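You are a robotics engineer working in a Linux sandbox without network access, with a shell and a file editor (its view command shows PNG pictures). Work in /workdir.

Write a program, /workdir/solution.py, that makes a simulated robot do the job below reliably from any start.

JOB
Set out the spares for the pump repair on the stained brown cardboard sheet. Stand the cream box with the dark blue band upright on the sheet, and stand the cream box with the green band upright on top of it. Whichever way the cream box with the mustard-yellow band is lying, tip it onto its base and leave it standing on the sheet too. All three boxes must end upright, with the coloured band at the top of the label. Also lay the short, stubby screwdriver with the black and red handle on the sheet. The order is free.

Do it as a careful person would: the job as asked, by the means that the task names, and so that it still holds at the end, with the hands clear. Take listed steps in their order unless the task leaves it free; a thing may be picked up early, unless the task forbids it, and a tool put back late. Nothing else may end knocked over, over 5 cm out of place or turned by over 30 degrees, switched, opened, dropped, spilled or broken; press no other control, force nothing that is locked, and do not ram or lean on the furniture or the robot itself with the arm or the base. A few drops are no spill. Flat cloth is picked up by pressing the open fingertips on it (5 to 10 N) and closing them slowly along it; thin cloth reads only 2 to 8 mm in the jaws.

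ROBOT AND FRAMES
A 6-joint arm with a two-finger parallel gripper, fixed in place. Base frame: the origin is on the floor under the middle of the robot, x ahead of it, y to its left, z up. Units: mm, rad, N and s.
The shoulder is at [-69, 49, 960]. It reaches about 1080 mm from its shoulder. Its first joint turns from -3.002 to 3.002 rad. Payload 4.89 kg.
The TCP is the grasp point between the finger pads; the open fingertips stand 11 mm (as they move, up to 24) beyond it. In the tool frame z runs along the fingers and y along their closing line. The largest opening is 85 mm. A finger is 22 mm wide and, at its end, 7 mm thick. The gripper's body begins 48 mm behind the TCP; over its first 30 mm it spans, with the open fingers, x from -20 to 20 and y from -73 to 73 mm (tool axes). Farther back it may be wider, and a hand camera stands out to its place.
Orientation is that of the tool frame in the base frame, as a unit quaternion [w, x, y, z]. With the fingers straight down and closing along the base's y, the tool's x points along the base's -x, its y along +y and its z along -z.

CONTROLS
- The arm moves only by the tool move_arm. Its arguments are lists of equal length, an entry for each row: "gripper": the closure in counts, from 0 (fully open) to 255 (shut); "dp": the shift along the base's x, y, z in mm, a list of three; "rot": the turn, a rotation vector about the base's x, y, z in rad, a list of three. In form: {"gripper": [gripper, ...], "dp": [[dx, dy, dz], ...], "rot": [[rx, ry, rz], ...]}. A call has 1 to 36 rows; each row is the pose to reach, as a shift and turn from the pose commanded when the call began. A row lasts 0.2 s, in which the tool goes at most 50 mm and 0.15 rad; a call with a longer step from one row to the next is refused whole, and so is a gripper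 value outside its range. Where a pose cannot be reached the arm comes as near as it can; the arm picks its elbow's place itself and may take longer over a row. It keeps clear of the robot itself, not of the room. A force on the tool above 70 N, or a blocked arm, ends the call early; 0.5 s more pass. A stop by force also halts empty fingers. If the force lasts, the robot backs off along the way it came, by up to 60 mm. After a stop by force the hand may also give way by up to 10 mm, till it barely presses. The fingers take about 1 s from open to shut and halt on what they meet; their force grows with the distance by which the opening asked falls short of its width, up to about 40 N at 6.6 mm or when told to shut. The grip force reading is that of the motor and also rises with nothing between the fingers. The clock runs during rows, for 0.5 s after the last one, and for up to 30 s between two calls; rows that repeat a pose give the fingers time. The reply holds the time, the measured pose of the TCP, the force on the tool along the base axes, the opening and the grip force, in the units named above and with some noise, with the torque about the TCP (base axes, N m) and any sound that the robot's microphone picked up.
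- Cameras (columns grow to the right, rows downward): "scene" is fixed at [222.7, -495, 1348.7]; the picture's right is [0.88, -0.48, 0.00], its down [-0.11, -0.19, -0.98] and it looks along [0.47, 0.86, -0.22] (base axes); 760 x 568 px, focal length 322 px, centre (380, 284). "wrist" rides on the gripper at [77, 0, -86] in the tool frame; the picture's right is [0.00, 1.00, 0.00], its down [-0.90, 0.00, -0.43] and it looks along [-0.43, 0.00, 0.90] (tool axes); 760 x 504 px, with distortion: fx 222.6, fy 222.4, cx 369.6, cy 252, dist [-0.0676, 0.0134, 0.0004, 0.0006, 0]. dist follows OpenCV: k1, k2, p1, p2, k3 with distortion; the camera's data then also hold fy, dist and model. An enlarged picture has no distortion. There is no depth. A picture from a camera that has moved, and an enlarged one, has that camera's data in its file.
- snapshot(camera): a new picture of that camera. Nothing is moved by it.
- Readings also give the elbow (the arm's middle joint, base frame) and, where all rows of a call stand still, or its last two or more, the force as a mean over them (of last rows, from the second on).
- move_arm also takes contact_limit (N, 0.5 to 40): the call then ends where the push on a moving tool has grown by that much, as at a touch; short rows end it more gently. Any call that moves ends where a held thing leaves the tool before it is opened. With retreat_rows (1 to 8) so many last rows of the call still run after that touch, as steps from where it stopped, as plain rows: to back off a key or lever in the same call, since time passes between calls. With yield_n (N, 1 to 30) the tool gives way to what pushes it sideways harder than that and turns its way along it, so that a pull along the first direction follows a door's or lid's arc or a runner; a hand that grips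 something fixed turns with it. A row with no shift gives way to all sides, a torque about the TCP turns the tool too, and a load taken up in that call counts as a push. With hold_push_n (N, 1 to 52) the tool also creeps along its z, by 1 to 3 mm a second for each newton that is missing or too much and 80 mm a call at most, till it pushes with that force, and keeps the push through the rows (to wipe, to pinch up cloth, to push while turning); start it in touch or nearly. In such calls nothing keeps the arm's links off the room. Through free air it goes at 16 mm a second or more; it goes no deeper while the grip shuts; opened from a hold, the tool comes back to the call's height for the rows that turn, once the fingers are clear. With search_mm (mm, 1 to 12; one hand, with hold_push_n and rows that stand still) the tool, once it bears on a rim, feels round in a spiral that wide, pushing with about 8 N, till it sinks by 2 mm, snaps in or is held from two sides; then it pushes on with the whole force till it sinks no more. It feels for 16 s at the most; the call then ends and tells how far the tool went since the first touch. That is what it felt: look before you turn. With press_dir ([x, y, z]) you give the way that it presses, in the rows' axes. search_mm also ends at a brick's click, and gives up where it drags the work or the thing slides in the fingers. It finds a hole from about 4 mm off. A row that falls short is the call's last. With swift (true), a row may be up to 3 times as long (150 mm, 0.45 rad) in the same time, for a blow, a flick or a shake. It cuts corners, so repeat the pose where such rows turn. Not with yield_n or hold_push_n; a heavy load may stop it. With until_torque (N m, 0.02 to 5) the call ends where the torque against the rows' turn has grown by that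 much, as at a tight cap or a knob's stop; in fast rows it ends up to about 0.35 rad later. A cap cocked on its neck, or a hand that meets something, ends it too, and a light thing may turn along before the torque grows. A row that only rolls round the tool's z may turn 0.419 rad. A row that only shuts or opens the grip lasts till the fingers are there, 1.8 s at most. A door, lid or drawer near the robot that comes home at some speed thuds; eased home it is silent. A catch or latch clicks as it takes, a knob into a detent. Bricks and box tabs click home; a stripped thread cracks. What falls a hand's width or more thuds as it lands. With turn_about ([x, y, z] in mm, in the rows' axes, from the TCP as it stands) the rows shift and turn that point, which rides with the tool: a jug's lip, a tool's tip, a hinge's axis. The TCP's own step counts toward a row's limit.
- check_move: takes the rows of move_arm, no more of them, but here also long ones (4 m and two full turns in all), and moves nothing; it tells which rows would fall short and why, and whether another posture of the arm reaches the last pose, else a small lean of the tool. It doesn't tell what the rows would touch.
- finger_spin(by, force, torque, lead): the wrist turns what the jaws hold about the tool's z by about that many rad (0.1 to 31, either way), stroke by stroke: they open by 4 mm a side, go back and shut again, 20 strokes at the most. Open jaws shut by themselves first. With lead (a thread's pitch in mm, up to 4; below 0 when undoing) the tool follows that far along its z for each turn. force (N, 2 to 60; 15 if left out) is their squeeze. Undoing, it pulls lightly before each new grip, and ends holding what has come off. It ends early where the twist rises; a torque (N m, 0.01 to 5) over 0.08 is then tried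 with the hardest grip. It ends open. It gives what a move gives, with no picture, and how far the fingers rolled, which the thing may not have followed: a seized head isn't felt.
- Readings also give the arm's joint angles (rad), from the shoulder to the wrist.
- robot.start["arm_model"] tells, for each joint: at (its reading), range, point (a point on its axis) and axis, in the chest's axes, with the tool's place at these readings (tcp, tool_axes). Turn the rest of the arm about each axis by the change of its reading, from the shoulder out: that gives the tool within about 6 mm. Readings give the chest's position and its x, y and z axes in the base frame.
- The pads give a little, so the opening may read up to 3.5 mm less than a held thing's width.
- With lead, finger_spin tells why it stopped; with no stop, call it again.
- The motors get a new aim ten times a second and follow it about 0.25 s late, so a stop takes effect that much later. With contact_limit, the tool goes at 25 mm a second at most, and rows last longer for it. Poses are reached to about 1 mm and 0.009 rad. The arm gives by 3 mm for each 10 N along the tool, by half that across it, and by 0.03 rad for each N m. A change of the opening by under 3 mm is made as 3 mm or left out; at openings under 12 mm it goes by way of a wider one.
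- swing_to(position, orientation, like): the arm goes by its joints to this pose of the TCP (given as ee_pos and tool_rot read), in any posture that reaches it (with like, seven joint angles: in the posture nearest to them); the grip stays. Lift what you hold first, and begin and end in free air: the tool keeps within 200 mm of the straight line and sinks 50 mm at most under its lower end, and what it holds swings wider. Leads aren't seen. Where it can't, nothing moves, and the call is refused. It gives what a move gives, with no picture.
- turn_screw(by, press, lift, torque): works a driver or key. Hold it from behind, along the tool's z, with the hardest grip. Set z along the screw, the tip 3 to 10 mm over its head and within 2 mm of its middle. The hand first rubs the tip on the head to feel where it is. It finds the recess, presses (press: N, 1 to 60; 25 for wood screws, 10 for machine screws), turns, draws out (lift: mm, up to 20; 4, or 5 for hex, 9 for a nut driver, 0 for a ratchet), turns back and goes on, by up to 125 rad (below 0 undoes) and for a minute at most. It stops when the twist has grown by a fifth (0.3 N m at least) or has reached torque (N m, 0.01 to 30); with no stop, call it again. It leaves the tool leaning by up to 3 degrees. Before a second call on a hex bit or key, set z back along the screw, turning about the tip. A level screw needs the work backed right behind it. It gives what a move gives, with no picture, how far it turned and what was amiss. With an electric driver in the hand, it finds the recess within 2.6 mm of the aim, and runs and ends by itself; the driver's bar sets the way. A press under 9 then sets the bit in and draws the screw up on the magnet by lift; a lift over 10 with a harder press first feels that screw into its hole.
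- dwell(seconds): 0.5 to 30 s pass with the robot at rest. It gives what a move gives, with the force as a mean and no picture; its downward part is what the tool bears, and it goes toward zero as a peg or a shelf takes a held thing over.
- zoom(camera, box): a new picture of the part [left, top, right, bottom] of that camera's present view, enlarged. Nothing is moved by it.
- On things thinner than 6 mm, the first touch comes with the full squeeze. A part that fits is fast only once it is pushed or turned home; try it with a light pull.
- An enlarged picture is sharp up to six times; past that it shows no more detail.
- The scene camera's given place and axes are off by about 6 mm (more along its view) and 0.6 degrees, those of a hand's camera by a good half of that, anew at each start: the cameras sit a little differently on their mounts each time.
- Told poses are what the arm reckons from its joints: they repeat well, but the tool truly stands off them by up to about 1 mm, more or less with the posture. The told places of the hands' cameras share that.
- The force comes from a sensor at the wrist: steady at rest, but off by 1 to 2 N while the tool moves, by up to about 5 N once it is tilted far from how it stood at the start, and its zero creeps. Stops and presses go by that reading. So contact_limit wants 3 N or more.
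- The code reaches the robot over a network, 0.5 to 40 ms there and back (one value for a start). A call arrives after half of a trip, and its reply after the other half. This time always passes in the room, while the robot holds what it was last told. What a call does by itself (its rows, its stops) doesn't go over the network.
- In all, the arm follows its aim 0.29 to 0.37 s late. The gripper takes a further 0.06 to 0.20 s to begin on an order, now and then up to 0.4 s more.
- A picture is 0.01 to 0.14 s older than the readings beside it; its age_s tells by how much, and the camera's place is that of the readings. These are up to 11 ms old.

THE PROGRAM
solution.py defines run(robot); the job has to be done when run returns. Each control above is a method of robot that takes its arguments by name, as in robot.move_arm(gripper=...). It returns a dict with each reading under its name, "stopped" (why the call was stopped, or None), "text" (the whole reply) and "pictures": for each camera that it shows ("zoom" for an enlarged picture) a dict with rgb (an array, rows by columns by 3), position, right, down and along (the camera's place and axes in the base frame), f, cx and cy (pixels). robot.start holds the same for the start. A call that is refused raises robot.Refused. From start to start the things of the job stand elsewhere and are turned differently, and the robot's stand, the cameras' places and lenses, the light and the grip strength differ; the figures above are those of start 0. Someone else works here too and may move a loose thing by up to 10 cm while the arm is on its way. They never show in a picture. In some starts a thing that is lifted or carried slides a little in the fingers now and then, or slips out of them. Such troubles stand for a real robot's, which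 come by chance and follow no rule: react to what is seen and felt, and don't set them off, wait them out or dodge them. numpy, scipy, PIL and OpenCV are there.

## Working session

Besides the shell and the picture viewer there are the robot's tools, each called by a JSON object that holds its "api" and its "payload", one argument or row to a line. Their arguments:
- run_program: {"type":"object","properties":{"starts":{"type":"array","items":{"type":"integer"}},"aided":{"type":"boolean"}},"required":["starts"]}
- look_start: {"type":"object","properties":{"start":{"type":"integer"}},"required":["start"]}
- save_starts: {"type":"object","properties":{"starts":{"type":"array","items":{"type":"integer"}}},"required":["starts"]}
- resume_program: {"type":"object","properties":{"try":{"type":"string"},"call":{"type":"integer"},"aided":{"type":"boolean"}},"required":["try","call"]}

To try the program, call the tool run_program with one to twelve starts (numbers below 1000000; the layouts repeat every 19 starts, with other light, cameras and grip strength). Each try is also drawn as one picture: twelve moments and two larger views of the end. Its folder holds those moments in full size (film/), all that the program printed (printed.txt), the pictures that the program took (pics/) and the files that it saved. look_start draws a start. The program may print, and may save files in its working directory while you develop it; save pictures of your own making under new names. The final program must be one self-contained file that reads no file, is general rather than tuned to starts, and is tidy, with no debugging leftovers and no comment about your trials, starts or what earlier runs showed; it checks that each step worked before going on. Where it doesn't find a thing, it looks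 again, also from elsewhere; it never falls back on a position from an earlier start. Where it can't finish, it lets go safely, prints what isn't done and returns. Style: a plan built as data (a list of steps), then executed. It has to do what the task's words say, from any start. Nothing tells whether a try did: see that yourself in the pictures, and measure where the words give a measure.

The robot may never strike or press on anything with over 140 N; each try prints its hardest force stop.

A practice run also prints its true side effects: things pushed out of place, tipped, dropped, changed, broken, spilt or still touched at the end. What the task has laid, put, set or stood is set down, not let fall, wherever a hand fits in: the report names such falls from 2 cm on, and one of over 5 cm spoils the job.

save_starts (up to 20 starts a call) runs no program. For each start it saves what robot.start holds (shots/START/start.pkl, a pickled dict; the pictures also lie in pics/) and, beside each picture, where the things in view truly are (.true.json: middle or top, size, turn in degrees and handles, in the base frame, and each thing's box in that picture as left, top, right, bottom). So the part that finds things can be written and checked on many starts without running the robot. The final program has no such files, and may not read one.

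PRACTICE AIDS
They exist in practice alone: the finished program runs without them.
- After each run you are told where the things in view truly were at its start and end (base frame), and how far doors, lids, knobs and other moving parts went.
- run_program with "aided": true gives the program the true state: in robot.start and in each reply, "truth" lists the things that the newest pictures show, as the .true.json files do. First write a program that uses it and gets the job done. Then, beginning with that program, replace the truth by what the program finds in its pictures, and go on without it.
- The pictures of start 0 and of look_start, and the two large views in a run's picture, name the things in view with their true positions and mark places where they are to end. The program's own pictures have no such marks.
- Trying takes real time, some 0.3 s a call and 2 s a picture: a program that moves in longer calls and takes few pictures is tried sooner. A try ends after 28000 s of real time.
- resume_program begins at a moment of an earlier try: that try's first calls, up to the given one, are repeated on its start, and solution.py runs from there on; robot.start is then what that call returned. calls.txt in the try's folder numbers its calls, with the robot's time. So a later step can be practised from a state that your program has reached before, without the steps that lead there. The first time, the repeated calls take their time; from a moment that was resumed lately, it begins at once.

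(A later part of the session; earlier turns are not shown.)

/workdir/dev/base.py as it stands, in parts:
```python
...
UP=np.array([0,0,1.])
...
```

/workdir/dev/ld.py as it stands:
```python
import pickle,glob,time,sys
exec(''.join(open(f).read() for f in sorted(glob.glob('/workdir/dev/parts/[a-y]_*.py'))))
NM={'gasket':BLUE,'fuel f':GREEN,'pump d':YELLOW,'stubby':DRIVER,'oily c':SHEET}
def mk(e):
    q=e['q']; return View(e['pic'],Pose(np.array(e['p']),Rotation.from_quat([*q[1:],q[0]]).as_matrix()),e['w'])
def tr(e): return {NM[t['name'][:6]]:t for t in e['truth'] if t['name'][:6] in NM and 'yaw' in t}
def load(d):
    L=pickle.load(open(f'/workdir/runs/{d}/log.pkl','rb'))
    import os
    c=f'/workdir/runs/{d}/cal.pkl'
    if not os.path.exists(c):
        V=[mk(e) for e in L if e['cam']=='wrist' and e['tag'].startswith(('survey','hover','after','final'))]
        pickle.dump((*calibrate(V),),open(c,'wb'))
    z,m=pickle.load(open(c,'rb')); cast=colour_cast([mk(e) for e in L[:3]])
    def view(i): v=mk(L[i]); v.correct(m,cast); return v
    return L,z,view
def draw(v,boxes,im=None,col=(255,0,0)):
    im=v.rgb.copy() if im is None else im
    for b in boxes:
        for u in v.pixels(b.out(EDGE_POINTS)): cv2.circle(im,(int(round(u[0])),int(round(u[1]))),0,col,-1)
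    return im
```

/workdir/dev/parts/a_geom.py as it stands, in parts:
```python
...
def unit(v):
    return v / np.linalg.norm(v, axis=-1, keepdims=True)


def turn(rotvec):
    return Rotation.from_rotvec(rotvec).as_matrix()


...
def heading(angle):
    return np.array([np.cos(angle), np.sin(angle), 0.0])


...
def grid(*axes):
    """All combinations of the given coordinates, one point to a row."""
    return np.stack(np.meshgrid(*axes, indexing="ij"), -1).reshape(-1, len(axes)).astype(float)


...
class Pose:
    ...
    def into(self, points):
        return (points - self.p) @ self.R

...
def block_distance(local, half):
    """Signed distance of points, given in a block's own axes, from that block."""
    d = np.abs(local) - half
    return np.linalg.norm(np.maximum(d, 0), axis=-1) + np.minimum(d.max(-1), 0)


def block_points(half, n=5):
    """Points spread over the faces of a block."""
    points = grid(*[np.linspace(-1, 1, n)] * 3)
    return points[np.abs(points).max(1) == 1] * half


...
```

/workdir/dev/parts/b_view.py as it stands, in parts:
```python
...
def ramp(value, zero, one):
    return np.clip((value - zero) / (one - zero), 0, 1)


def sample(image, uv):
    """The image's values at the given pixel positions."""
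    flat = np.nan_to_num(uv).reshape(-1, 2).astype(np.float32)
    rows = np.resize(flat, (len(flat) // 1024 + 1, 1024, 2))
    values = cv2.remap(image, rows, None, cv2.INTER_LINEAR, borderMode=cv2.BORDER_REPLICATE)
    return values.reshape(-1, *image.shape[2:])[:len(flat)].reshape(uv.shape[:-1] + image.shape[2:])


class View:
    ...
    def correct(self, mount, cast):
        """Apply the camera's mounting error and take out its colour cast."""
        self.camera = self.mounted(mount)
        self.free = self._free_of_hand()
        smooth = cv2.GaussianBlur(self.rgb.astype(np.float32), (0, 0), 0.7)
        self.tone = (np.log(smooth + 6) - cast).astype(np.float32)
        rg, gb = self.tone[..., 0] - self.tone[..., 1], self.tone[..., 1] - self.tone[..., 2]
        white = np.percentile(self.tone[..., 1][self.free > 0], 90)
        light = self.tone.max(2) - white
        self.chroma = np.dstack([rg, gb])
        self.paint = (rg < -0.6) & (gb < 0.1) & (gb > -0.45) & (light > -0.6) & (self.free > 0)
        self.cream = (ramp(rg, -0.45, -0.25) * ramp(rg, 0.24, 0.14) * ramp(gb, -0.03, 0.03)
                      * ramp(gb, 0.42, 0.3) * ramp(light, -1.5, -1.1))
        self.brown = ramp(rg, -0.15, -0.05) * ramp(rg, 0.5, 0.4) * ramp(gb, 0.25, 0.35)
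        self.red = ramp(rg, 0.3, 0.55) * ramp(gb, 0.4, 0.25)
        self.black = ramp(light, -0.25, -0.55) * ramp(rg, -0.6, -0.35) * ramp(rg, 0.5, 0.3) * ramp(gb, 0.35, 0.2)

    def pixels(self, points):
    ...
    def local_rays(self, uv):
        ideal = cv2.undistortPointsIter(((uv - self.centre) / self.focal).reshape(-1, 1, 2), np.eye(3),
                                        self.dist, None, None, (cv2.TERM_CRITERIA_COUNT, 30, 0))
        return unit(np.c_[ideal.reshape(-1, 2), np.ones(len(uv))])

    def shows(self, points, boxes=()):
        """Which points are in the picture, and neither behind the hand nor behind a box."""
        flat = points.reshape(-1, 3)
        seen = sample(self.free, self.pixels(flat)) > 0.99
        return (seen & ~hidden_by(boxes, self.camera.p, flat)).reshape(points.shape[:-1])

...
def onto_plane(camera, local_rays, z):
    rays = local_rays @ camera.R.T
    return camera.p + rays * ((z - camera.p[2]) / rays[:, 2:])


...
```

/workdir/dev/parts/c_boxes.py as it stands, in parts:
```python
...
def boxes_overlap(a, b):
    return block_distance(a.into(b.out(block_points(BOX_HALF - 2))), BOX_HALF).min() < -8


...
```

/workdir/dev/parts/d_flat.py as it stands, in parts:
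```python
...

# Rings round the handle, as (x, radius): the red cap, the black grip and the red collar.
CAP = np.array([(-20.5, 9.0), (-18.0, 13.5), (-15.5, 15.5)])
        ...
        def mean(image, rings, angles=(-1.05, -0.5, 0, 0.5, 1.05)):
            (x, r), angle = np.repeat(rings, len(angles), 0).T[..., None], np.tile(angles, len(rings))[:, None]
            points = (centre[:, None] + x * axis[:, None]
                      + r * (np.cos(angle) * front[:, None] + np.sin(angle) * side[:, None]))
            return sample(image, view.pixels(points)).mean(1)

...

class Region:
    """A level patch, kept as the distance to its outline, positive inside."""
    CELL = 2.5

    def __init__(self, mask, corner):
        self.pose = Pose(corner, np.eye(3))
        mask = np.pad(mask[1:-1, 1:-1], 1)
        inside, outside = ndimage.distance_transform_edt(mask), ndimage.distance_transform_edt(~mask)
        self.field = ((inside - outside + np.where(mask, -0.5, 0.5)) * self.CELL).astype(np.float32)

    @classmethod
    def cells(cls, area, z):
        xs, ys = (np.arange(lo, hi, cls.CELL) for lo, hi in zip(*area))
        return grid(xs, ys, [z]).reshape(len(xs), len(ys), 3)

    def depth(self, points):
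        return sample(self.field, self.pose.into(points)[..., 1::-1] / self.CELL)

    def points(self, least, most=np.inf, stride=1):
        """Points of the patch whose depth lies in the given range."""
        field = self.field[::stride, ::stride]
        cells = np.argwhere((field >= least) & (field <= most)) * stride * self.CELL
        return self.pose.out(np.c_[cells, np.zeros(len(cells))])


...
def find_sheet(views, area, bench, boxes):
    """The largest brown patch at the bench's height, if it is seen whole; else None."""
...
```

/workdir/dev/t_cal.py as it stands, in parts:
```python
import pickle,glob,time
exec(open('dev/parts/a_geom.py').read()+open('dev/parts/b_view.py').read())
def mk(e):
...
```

View /tmp/m.png

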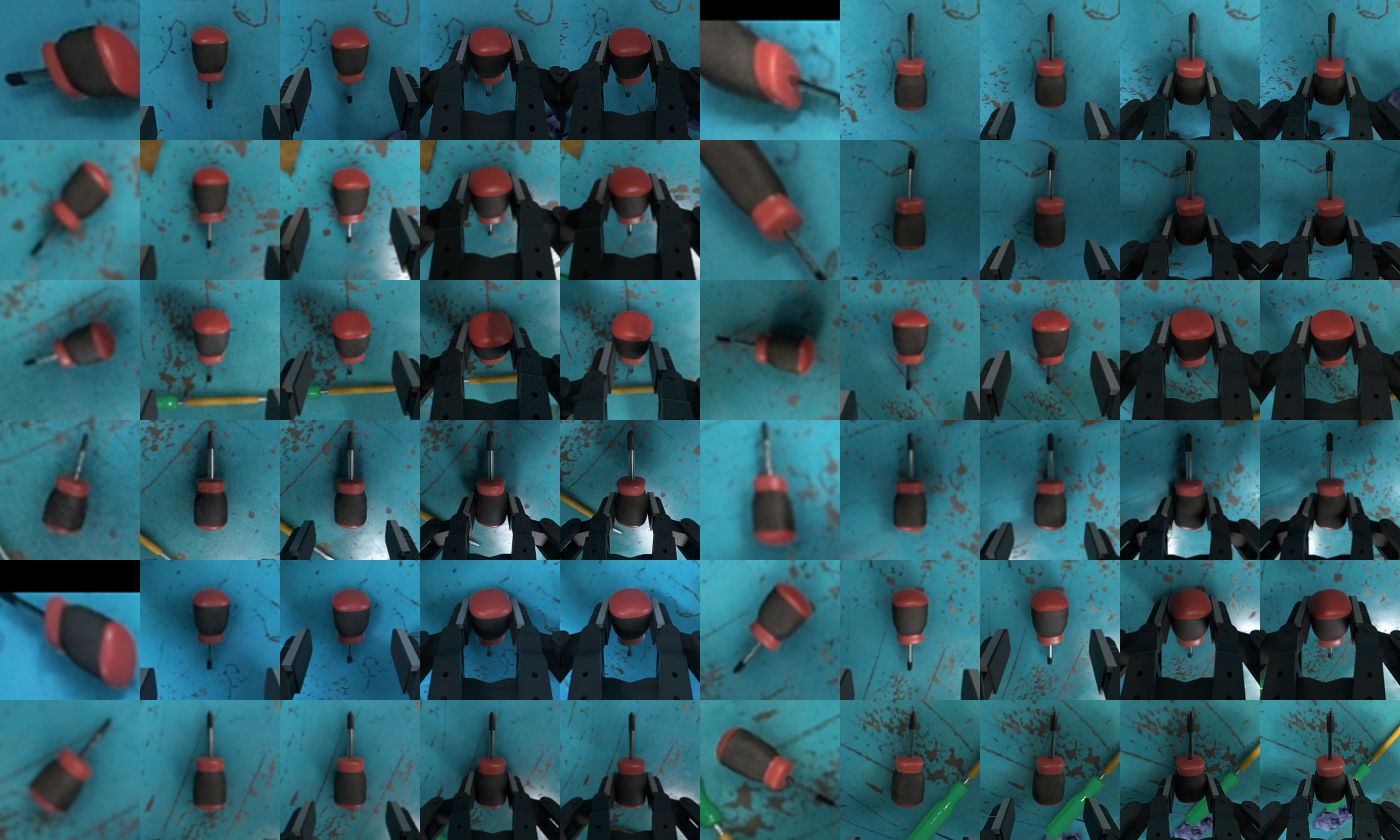

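```bash
cd /workdir; python - <<'E'
import re
p='dev/parts/d_flat.py'; s=open(p).read()
a=s.index('# Rings round the handle'); b=s.index('class Region:')
new='''# The handle's outline as (x, radius, whether it is red up to the next point), and the shaft's x.
HANDLE = np.array([(-21.5, 0, 1), (-21.3, 7, 1), (-19.5, 12.5, 1), (-17, 15.3, 1), (-13.5, 16.7, 0), (-9, 17.3, 0),
                   (-1, 17.3, 0), (8, 16.6, 0), (15, 14.5, 0), (21.5, 12.8, 1), (25.5, 13.2, 1), (29.5, 13, 1),
                   (31, 11, 1), (31.2, 4, 1)])
SHAFT = np.arange(44.0, 71, 4)
GOOD_DRIVER = 0.45


def driver_scores(views, places, z, boxes):
    """From 0 to 1, for each row (x, y, heading): how well the pictures show the screwdriver there."""
    centre = np.c_[places[:, :2], np.full(len(places), z)][:, None]
    axis = np.c_[np.cos(places[:, 2]), np.sin(places[:, 2]), np.zeros(len(places))][:, None]
    ring, angle = grid(np.arange(len(HANDLE) - 1), np.arange(10) * np.pi / 5).T
    start, end = HANDLE[ring.astype(int)], HANDLE[ring.astype(int) + 1]
    (x, r, _), (dx, dr, _), is_red = (start + end).T[..., None] / 2, (end - start).T[..., None], start[:, 2]
    total, weights = 0, 0
    for view in views:
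        side = unit(np.cross(axis, view.camera.p - centre))
        outward = np.cos(angle)[:, None] * np.cross(side, axis) + np.sin(angle)[:, None] * side
        points = centre + x * axis + r * outward
        to_eye, to_bulge = unit(view.camera.p - points), centre + 2 * axis - points
        ahead = np.maximum((to_bulge * to_eye).sum(2), 0)
        clear = ramp(np.sqrt((to_bulge ** 2).sum(2) - ahead ** 2), 14, 16.5)
        uv = view.pixels(points)
        area = np.maximum(((dx * outward - dr * axis) * r * to_eye).sum(2), 0) * clear * sample(view.free, uv)
        red, black = ((sample(image, uv) * area) @ part / (area @ part + 1e-6)
                      for image, part in ((view.red, is_red), (view.black, 1 - is_red)))

        def foreign(along, across):
            uv = view.pixels(centre + along[:, None] * axis + across * side)
            return sample(np.maximum(view.red, view.black), uv).mean(1)

        beside = np.minimum(foreign(HANDLE[4:10, 0], 23), foreign(HANDLE[4:10, 0], -23))
        shaft = foreign(SHAFT, 0) - (foreign(SHAFT, 8) + foreign(SHAFT, -8)) / 2
        score = np.sqrt(red * black) * (1 - 0.6 * beside) * (0.85 + 0.15 * shaft)
        weight = view.shows(centre + np.array([[-20], [10]]) * axis, boxes).all(1)
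        weight = weight / np.linalg.norm(view.camera.p - centre[:, 0], axis=1) ** 2
        total, weights = total + score * weight, weights + weight
    return total / np.maximum(weights, 1e-12)


def find_driver(views, area, z, boxes):
    """The screwdriver's pose, sought round each red patch within the area; None if not seen."""
    patches = []
    for view in views:
        centres = cv2.connectedComponentsWithStats((view.red * view.free > 0.8).astype(np.uint8))[3][1:]
        for point in onto_plane(view.camera, view.local_rays(centres), z + 5) if len(centres) else ():
            inside = (point[:2] > area[0]).all() and (point[:2] < area[1]).all()
            if inside and all(np.linalg.norm(point - other) > 8 for other in patches):
                patches.append(point)
    along, angle = grid([-18, 27], np.arange(0, 2 * np.pi, np.pi / 12)).T
    guesses = []
    for x, y, _ in patches[:80]:
        places = np.c_[x - along * np.cos(angle), y - along * np.sin(angle), angle]
        scores = driver_scores(views, places, z, boxes).reshape(2, -1)
        guesses += [(row.max(), places[k * len(row) + np.argmax(row)]) for k, row in enumerate(scores)]
    best, best_score = None, GOOD_DRIVER
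    for _, place in sorted(guesses, key=lambda pair: -pair[0])[:6]:
        for step in (5, 3, 2, 1, 0.5):
            places = place + grid(*[[0, -step, step]] * 3) * [1, 1, 0.04]
            scores = driver_scores(views, places, z, boxes)
            place = places[np.argmax(scores)]
        if scores.max() > best_score:
            best, best_score = Pose(np.array([*place[:2], z]), turn(UP * place[2])), scores.max()
    return best


'''
s=s[:a]+new+s[b:]; open(p,'w').write(s)
p='dev/parts/c_boxes.py'; s=open(p).read()
s=s.replace("""    return block_distance(a.into(b.out(block_points(BOX_HALF - 2))), BOX_HALF).min() < -8""","""    return block_distance(a.into(b.out(grid(*[np.linspace(-1, 1, 5)] * 3) * BOX_HALF)), BOX_HALF).min() < -10""")
open(p,'w').write(s)
p='dev/parts/b_view.py'; s=open(p).read()
s=s.replace("self.red = ramp(rg, 0.3, 0.55) * ramp(gb, 0.4, 0.25)","self.red = ramp(rg, 0.15, 0.5) * ramp(gb, 0.4, 0.25)")
s=s.replace("self.black = ramp(light, -0.25, -0.55) * ramp(rg, -0.6, -0.35) * ramp(rg, 0.5, 0.3) * ramp(gb, 0.35, 0.2)","self.black = ramp(light, -0.25, -0.55) * ramp(rg, -0.7, -0.35) * ramp(rg, 0.5, 0.15) * ramp(gb, 0.35, 0.2)")
open(p,'w').write(s)
E
python dev/t_drv.py
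```

```text
1  b[ 0 -1  0]0.98b y[ 0 -1  1]0.97- g[ 29 -30   1]0.60g |(12,-2,179°)0.67 |(14,-1,-178°)0.67 |(-1,1,1°)0.69 |(-1,1,1°)0.72 |(15,-4,168°)0.62 sheet [-35.   4.] True [0. 0.] 2.6s
2  y[ 2 -1  2]0.94- b[ 2 -1  1]0.88b g[-3 -3  1]0.64g |(-2,2,0°)0.66 |(13,1,-177°)0.55 |(3,1,-1°)0.72 |(-2,-1,2°)0.75 |(-5,9,-24°)0.83 sheet [-36.   3.] True [0. 0.] 3.2s
3  y[0 0 2]0.97- b[0 0 1]0.93b g[ 1 -2  2]0.58g |(15,1,-176°)0.64 |(17,1,-180°)0.69 |(14,-2,180°)0.77 |(14,-0,-177°)0.81 |(20,-1,158°)0.72 sheet [-35.   5.] True [-1. -0.] 2.4s
4  b[ 0 -1  1]0.97b y[ 0 -1  2]0.87- g[ 28 -28   1]0.60g |(2,2,0°)0.77 |(3,0,-1°)0.77 |(-2,-0,-1°)0.77 |(-1,0,-1°)0.79 |(8,9,154°)0.76 sheet [-36.   5.] True [ 0. -0.] 2.2s
5  y[1 0 2]0.97- b[ 1 -1  1]0.96b g[ 33 -27   2]0.58- |(-3,0,-4°)0.65 |(15,0,178°)0.67 |(-2,0,-2°)0.68 |(-2,0,-5°)0.70 |(-5,8,-27°)0.74 sheet [-35.   4.] True [  54. -109.] 2.6s
6  y[ 0 -1  2]0.94- b[ 0 -2  1]0.93b g[-1 -1  1]0.56g |(1,-1,-1°)0.73 |(1,2,0°)0.71 |(-1,-2,-1°)0.78 |(-1,2,2°)0.81 |(7,8,156°)0.79 sheet [-35.   3.] True [ 1. -0.] 2.6s
7  b[1 0 1]0.96b y[1 0 1]0.94- g[ 29 -28   1]0.60g |(3,-1,-3°)0.76 |(3,0,2°)0.71 |(-0,1,1°)0.82 |(1,-0,-1°)0.86 |(3,-10,-11°)0.83 sheet [-34.   5.] True [ 1. -2.] 3.4s
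8  b[1 0 1]0.97b y[0 0 1]0.95- g[ 28 -28   1]0.62g |(-1,1,4°)0.68 |(3,2,11°)0.65 |(-2,1,1°)0.78 |(0,1,2°)0.84 |(5,-9,-147°)0.78 sheet [-35.   4.] True [ 0. -0.] 2.7s
9  y[1 0 2]0.98- b[ 0 -1  1]0.96b g[ 30 -30   1]0.61g |(-4,1,1°)0.67 |(15,-3,178°)0.65 |(-3,-0,1°)0.74 |(-3,0,2°)0.76 |(-6,9,-21°)0.80 sheet [-35.   4.] True [0. 0.] 2.6s
10  y[1 1 3]0.96- b[1 0 2]0.93b g[-1  3  2]0.60g |(3,-2,-3°)0.66 |(4,-1,-4°)0.63 |(-0,1,-2°)0.74 |(2,1,-1°)0.78 |(5,-9,-153°)0.70 sheet [-35.   5.] True [ 1. -2.] 2.5s
11  y[ 1 -1  2]0.98- b[1 0 1]0.97b g[ 28 -28   2]0.55g |(-2,2,2°)0.66 |(15,-2,177°)0.68 |(1,3,1°)0.73 |(-3,1,-1°)0.74 |(-4,-5,41°)0.70 sheet [-34.   4.] True [1. 1.] 2.4s
12  b[-1 -1  0]0.98b y[0 0 2]0.97- y[-115 -517   -7]0.67- |(-3,-1,7°)0.68 |(-0,-2,6°)0.66 |(-3,-0,3°)0.80 |(-2,-1,2°)0.83 |(10,11,156°)0.80 sheet [-36.   5.] True [0. 0.] 2.8s
```

```bash
cd /workdir; cat > dev/crop_drv2.py <<'E'
exec(open('dev/ld.py').read())
rows=[]
for s in (1,2,3,5,7,9):
    L,z,view=load(f'005_start{s}')
    idx=[0]+[k for k,e in enumerate(L) if e['tag']=='hover driver'][-2:]
    row=[]
    for i in idx:
        v=view(i); T=tr(L[i])
        h=np.array(T[DRIVER]['handles'][0]); e=heading(np.radians(T[DRIVER]['yaw'])); c=h+e*15; u=v.pixels(c); r=55*222/np.linalg.norm(c-v.camera.p)
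        k=110/r; M=np.array([[k,0,110-u[0]*k],[0,k,110-u[1]*k]])
        a=cv2.warpAffine(v.rgb,M,(220,220),flags=cv2.INTER_CUBIC)
        b=cv2.warpAffine((np.dstack([v.red,v.black,v.red*0])*255).astype(np.uint8),M,(220,220),flags=cv2.INTER_CUBIC)
        sd=np.cross(e,UP)
        for x,rr,_ in HANDLE[[2,4,9,11]]:
            for an in np.arange(-1.6,1.7,.2):
                p=v.pixels(h+x*e+rr*(np.cos(an)*UP+np.sin(an)*sd)); q=(M@[*p,1]).round().astype(int)
                for im in (a,b): cv2.circle(im,tuple(map(int,q)),1,(255,255,255),-1)
        row+=[a,b]
    rows.append(np.hstack(row))
cv2.imwrite('/tmp/m.png',np.vstack(rows)[...,::-1])
E
python dev/crop_drv2.py
```

```text
(no output)
```

View /tmp/m.png

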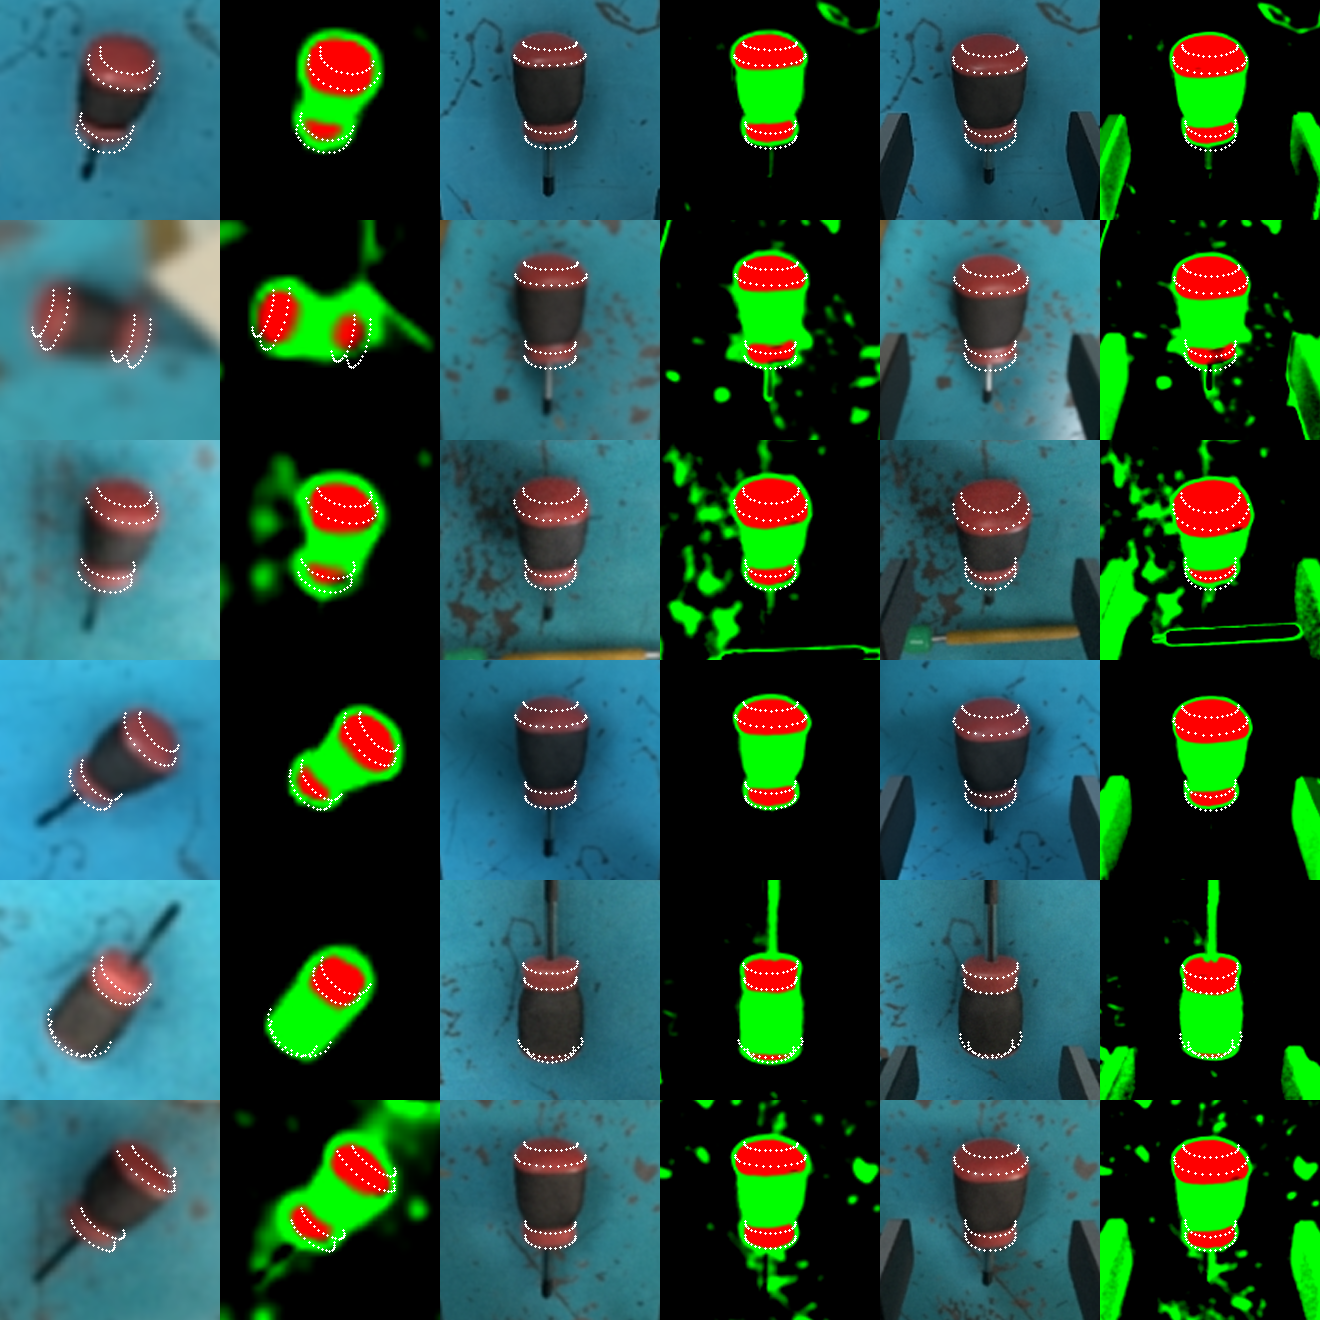

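```bash
cd /workdir; cat > dev/t_drv3.py <<'E'
exec(open('dev/ld.py').read())
L,z,view=load('005_start1')
print([t for t in L[0]['truth'] if 'stubby' in t['name']])
# carve: profile of redness along the top line, for assumed heights
for s in (1,2,4,5,7,9):
    L,z,view=load(f'005_start{s}')
    for i in [1]+[k for k,e in enumerate(L) if e['tag']=='hover driver'][-1:]:
        v=view(i); T=tr(L[i]); h=np.array(T[DRIVER]['handles'][0]); e=heading(np.radians(T[DRIVER]['yaw']))
        xs=np.arange(-30,80,.5); r=np.interp(xs,HANDLE[:,0],HANDLE[:,1],0,2.5)
        te=unit(v.camera.p-h); sd=unit(np.cross(e,te)); fr=np.cross(sd,e)
        t=sample(v.tone,v.pixels(h+xs[:,None]*e+r[:,None]*fr)); rg=t[:,0]-t[:,1]
        cr=xs[1:][(rg[1:]>.4)!=(rg[:-1]>.4)]
        print(s,i,'eye·e %.2f'%(te@e),cr, 'z',h[2],round(z,1))
E
python dev/t_drv3.py
```

```text
[{'name': 'stubby screwdriver', 'centre': [734.0, 442.0, 776.0], 'size': [95.0, 36.0, 33.0], 'yaw': 26.0, 'tilt': 0, 'foot_top_z': [760.0, 793.0], 'handles': [[711.0, 430.0, 776.0]]}]
1 1 eye·e -0.53 [-26.5 -12.   13.5  24.5  31.5  32. ] z 776.0 759.9
1 17 eye·e -0.47 [-24.  -12.   16.   25.   31.5  33. ] z 776.0 759.9
2 1 eye·e 0.03 [-18.5 -11.5  19.   32. ] z 776.0 759.3
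2 17 eye·e -0.47 [-23.5 -11.   18.   24.   31.5  32. ] z 776.0 759.3
4 1 eye·e 0.41 [21.  31.5] z 776.0 760.2
4 17 eye·e 0.53 [22.5 31.5] z 776.0 760.2
5 1 eye·e -0.50 [-22.5  -9.   17.5  28.   31.5  35. ] z 776.0 760.3
5 17 eye·e -0.49 [-22.5 -10.   18.   26.5  31.5  35. ] z 776.0 760.3
7 1 eye·e 0.64 [21. 37.] z 776.0 759.9
7 17 eye·e 0.61 [-29.5 -13.5 -13.   21.5  32.5] z 776.0 759.9
9 1 eye·e -0.22 [-20.5  -9.   19.5  29.5  31.5  32.5] z 776.0 760.2
9 17 eye·e -0.48 [-22.   -9.5  18.   27.5  31.5  36.5] z 776.0 760.2
```

```bash
cd /workdir; python - <<'E'
p='dev/parts/d_flat.py'; s=open(p).read()
a=s.index('HANDLE = np.array'); b=s.index('GOOD_DRIVER = ')
s=s[:a]+'''HANDLE = np.array([(-22, 0, 1), (-21.5, 7, 1), (-19.5, 12, 1), (-16.5, 15, 1), (-11.5, 16.3, 0), (-6, 16.6, 0),
                   (0, 16.6, 0), (8, 16, 0), (14, 14.5, 0), (20, 12.3, 1), (24, 12.6, 1), (28.5, 12.4, 1),
                   (30, 10.5, 1), (30.2, 4, 1)])
SHAFT = np.arange(46.0, 71, 4)
'''+s[b:]
a=s.index('        def foreign('); b=s.index('        weight = view.shows(centre')
s=s[:a]+'''        def along(image, xs, across):
            return sample(image, view.pixels(centre + xs[:, None] * axis + across * side))

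        beside = np.minimum(*(along(view.black + view.red, HANDLE[4:10, 0], d).mean(1) for d in (-23, 23)))
        shaft = np.minimum(*(np.linalg.norm(along(view.tone, SHAFT, 0) - along(view.tone, SHAFT, d), axis=2)
                             for d in (-7, 7)))
        score = np.sqrt(red * black) * (1 - 0.6 * beside) * (0.7 + 0.3 * ramp(shaft, 0.05, 0.45).mean(1))
'''+s[b:]
s=s.replace('GOOD_DRIVER = 0.45','GOOD_DRIVER = 0.5')
open(p,'w').write(s)
E
python dev/t_drv.py | cut -d'|' -f2-
```

```text
(1,1,-1°)0.73 |(-0,2,1°)0.69 |(1,1,-1°)0.87 |(1,1,0°)0.85 |(-2,7,-40°)0.63 sheet [-35.   4.] True [0. 0.] 2.5s
(-0,2,1°)0.80 |(-2,-1,7°)0.59 |(0,1,0°)0.86 |(-0,0,-2°)0.83 |(-2,10,-19°)0.89 sheet [-36.   3.] True [0. 0.] 2.9s
(-2,0,-1°)0.69 |(-3,-1,-4°)0.65 |(0,-1,-5°)0.81 |(-0,-1,-5°)0.79 |(-3,-9,17°)0.80 sheet [-35.   5.] True [-1. -0.] 2.2s
(-0,1,-2°)0.79 |(2,-1,-13°)0.69 |(-0,1,-2°)0.86 |(-0,1,-1°)0.88 |(-3,10,15°)0.81 sheet [-36.   5.] True [ 0. -0.] 2.0s
(-0,-1,-3°)0.77 |(-1,-1,-3°)0.71 |(-1,0,-0°)0.86 |(0,0,-0°)0.83 |(-5,8,-25°)0.87 sheet [-35.   4.] True [  54. -109.] 2.5s
(-1,-1,-2°)0.82 |(-0,2,1°)0.72 |(-1,1,1°)0.89 |(-1,0,-1°)0.90 |(0,-10,-12°)0.79 sheet [-35.   3.] True [ 1. -0.] 2.4s
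(1,0,-0°)0.84 |(2,-0,-0°)0.82 |(1,1,1°)0.89 |(0,1,1°)0.91 |(2,-10,-11°)0.86 sheet [-34.   5.] True [ 1. -2.] 3.2s
(-0,1,3°)0.81 |(2,2,7°)0.72 |(-1,0,1°)0.88 |(-1,0,3°)0.92 |(6,-7,-155°)0.80 sheet [-35.   4.] True [ 0. -0.] 2.5s
(-3,1,-5°)0.74 |(-1,4,-2°)0.74 |(-1,1,-1°)0.87 |(-1,1,-1°)0.84 |(-4,8,-20°)0.80 sheet [-35.   4.] True [0. 0.] 2.4s
(1,-1,-3°)0.79 |(1,-1,-4°)0.60 |(1,0,-2°)0.85 |(0,-0,-2°)0.85 |(3,7,17°)0.72 sheet [-35.   5.] True [ 1. -2.] 2.5s
(-0,1,-1°)0.78 |(1,1,-1°)0.71 |(-1,0,-0°)0.87 |(-1,1,-0°)0.83 |(-4,-5,45°)0.63 sheet [-34.   4.] True [1. 1.] 2.3s
(-2,-2,3°)0.77 |(-2,-2,5°)0.66 |(-3,-1,2°)0.89 |(-3,-2,1°)0.87 |(6,-8,-158°)0.70 sheet [-36.   5.] True [0. 0.] 2.9s
```

```bash
cd /workdir; python - <<'E'
import pickle,numpy as np,scipy
print(scipy.__version__,np.__version__)
for s in (0,5,11):
    st=pickle.load(open(f'shots/{s}/start.pkl','rb'))
    print({k:v for k,v in st.items() if k not in('pictures','text','arm_model','truth')})
    if s==0: print(st['arm_model'])
E
ls runs/005_start5; head -c 1500 runs/005_start5/calls.txt
cat > /tmp/sh.py <<'E'
exec(open('dev/ld.py').read())
L,z,view=load('005_start2'); V=[view(i) for i in (0,1,2)]
sh=find_sheet(V,(np.array([100,-100]),np.array([1100,1000])),z,[])
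c=cv2.findContours((sh.field>0).astype(np.uint8),0,1)[0][0]
P=cv2.approxPolyDP(c,2,True)[:,0,::-1]*2.5+sh.pose.p[:2]; T=tr(L[0]); print(T[SHEET])
u=np.array([.7071,-.7071]);v=np.array([.7071,.7071])
print(((P-T[SHEET]['centre'][:2])@np.c_[u,v]).round(), (sh.field>0).sum()*6.25)
for n in BOXES: print(n,((np.array(T[n]['centre'])-T[SHEET]['centre'])[:2]@np.c_[u,v]).round())
E
python /tmp/sh.py
```

```text
1.16.1 2.3.5
{'stopped': None, 'clock': 0.0, 'ee_pos': [92.5, 465.3, 1232.9], 'tool_rot': [0.0, 0.0, 1.0, 0.0], 'force': [0.0, 0.0, 0.0], 'moment': [0.0, 0.0, 0.0], 'grip_width': 85.3, 'grasp_force': 0.0, 'joint angles': [1.21, -0.082, 0.0, 1.417, 1.335, 1.571, 1.21], 'elbow': [41.1, -30.1, 1384.1], 'chest position': [-0.0, -0.1, 960.0], 'chest axes': [[1.0, 0.0, 0.0], [0.0, 1.0, 0.0], [0.0, 0.0, 1.0]]}
{'at': [1.20951, -0.08133, 0.0, 1.41651, 1.33518, 1.57062, 1.20951], 'range': [[-2.96706, 2.96706], [-1.65806, 1.95477], [0.0, 0.0], [0.03491, 2.86234], [-1.15192, 4.76475], [-2.96706, 2.96706], [-3.05433, 3.05433]], 'point': [[60.0, 0.0, 0.0], [-69.1, 48.8, 0.0], [-69.1, 48.8, 0.0], [41.3, -29.8, 423.6], [176.0, 326.8, 515.0], [57.2, 371.7, 515.0], [92.5, 465.2, 415.0]], 'axis': [[0.0, 0.0, 1.0], [-0.9355, 0.3534, 0.0], [0.0, 0.0, 0.0], [-0.9355, 0.3534, 0.0], [0.9355, -0.3534, 0.0], [-0.3534, -0.9355, 0.0002], [-0.0002, -0.0001, -1.0]], 'slides': [False, False, False, False, False, False, False], 'tcp': [92.5, 465.2, 273.0], 'tool_axes': [[-1.0, 0.0, 0.0002], [0.0, 1.0, -0.0001], [-0.0002, -0.0001, -1.0]]}
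{'stopped': None, 'clock': 0.0, 'ee_pos': [222.3, 318.1, 1296.4], 'tool_rot': [0.0, 0.0, 1.0, 0.0], 'force': [0.0, 0.0, 0.0], 'moment': [0.0, 0.0, 0.0], 'grip_width': 85.2, 'grasp_force': 0.1, 'joint angles': [0.716, -0.29, 0.0, 1.408, 1.119, 1.571, 0.716], 'elbow': [-36.2, -74.3, 1367.1], 'chest position': [0.1, 0.0, 960.0], 'chest axes': [[1.0, 0.0, 0.0], [0.0, 1.0, 0.0], [0.0, 0.0, 1.0]]}
{'stopped': None, 'clock': 0.0, 'ee_pos': [83.2, 378.9, 1286.9], 'tool_rot': [0.002, -0.001, 1.0, 0.0], 'force': [0.0, 0.0, 0.0], 'moment': [0.0, 0.0, 0.0], 'grip_width': 85.2, 'grasp_force': 0.0, 'joint angles': [1.15, -0.248, 0.0, 1.407, 1.161, 1.573, 1.15], 'elbow': [10.9, -91.9, 1372.2], 'chest position': [-0.0, 0.3, 959.9], 'chest axes': [[1.0, 0.0004, 0.0], [-0.0004, 1.0, 0.0], [0.0, 0.0, 1.0]]}
cal.pkl
calls.txt
film
film.png
log.pkl
pics
printed.txt
solution.py
1 2.7 s move_arm
2 2.7 s snapshot
3 5.3 s move_arm
4 5.4 s snapshot
5 10.6 s move_arm
6 10.6 s snapshot
7 11.4 s move_arm
8 15.2 s move_arm
9 16.9 s move_arm
10 16.9 s snapshot
11 19.9 s move_arm
12 21.9 s move_arm
13 22.7 s move_arm
14 22.7 s snapshot
15 24.3 s move_arm
16 25.1 s move_arm
17 25.1 s snapshot
18 25.9 s move_arm
19 29.1 s move_arm
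20 29.9 s move_arm
21 29.9 s snapshot
22 31.3 s move_arm
23 32.8 s move_arm
24 33.6 s move_arm
25 33.6 s snapshot
26 35.0 s move_arm
27 35.8 s move_arm
28 36.8 s move_arm
29 36.8 s snapshot
30 38.2 s move_arm
31 40.6 s move_arm
32 42.2 s move_arm
33 42.2 s snapshot
34 45.9 s move_arm
35 47.9 s move_arm
36 49.3 s move_arm
37 49.3 s snapshot
38 50.7 s move_arm
39 51.5 s move_arm
40 51.5 s snapshot
41 55.7 s move_arm
42 56.5 s move_arm
43 56.5 s snapshot
44 58.5 s move_arm
45 58.5 s snapshot
46 59.5 s move_arm
47 60.3 s move_arm
48 60.3 s snapshot
49 61.7 s move_arm
50 62.5 s move_arm
51 64.4 s move_arm
52 64.4 s snapshot
53 66.6 s move_arm
54 69.3 s move_arm
55 70.8 s move_arm
56 70.8 s snapshot
57 71.8 s move_arm
58 71.8 s snapshot
59 74.6 s move_arm
60 76.0 s move_arm
61 76.8 s move_arm
62 76.8 s snapshot
63 77.6 s move_arm
64 78.4 s move_arm
65 78.4 s snapshot
66 80.8 s move_arm
67 82.8 s move_arm
68 84.0 s move_arm
69 84.0 s snapshot
70 85.2 s move_arm
71 87.1 s move_arm
72 88.3 s move_arm
73 89.1 s move_arm
74 91.3 s move_arm
75 92.1 s move_arm
76 95.5 s move_arm
77 96.9 s move_arm
78 96.9 s snapshot
79 99.8 s move_arm
80 101.8 s m{'name': 'oily cardboard sheet', 'centre': [681.0, 176.0, 764.0], 'size': [345.0, 257.0, 4.0], 'yaw': -45.0, 'tilt': 1, 'foot_top_z': [760.0, 768.0]}
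[[-168.  121.]
 [-166.  -83.]
 [   5. -127.]
 [ 156. -129.]
 [ 166.  -65.]
 [  87.  -21.]
 [  69.   -3.]
 [  32.   62.]] 55018.75
blue-band box [-472.   94.]
green-band box [-487.   94.]
yellow-band box [-371.   94.]
```

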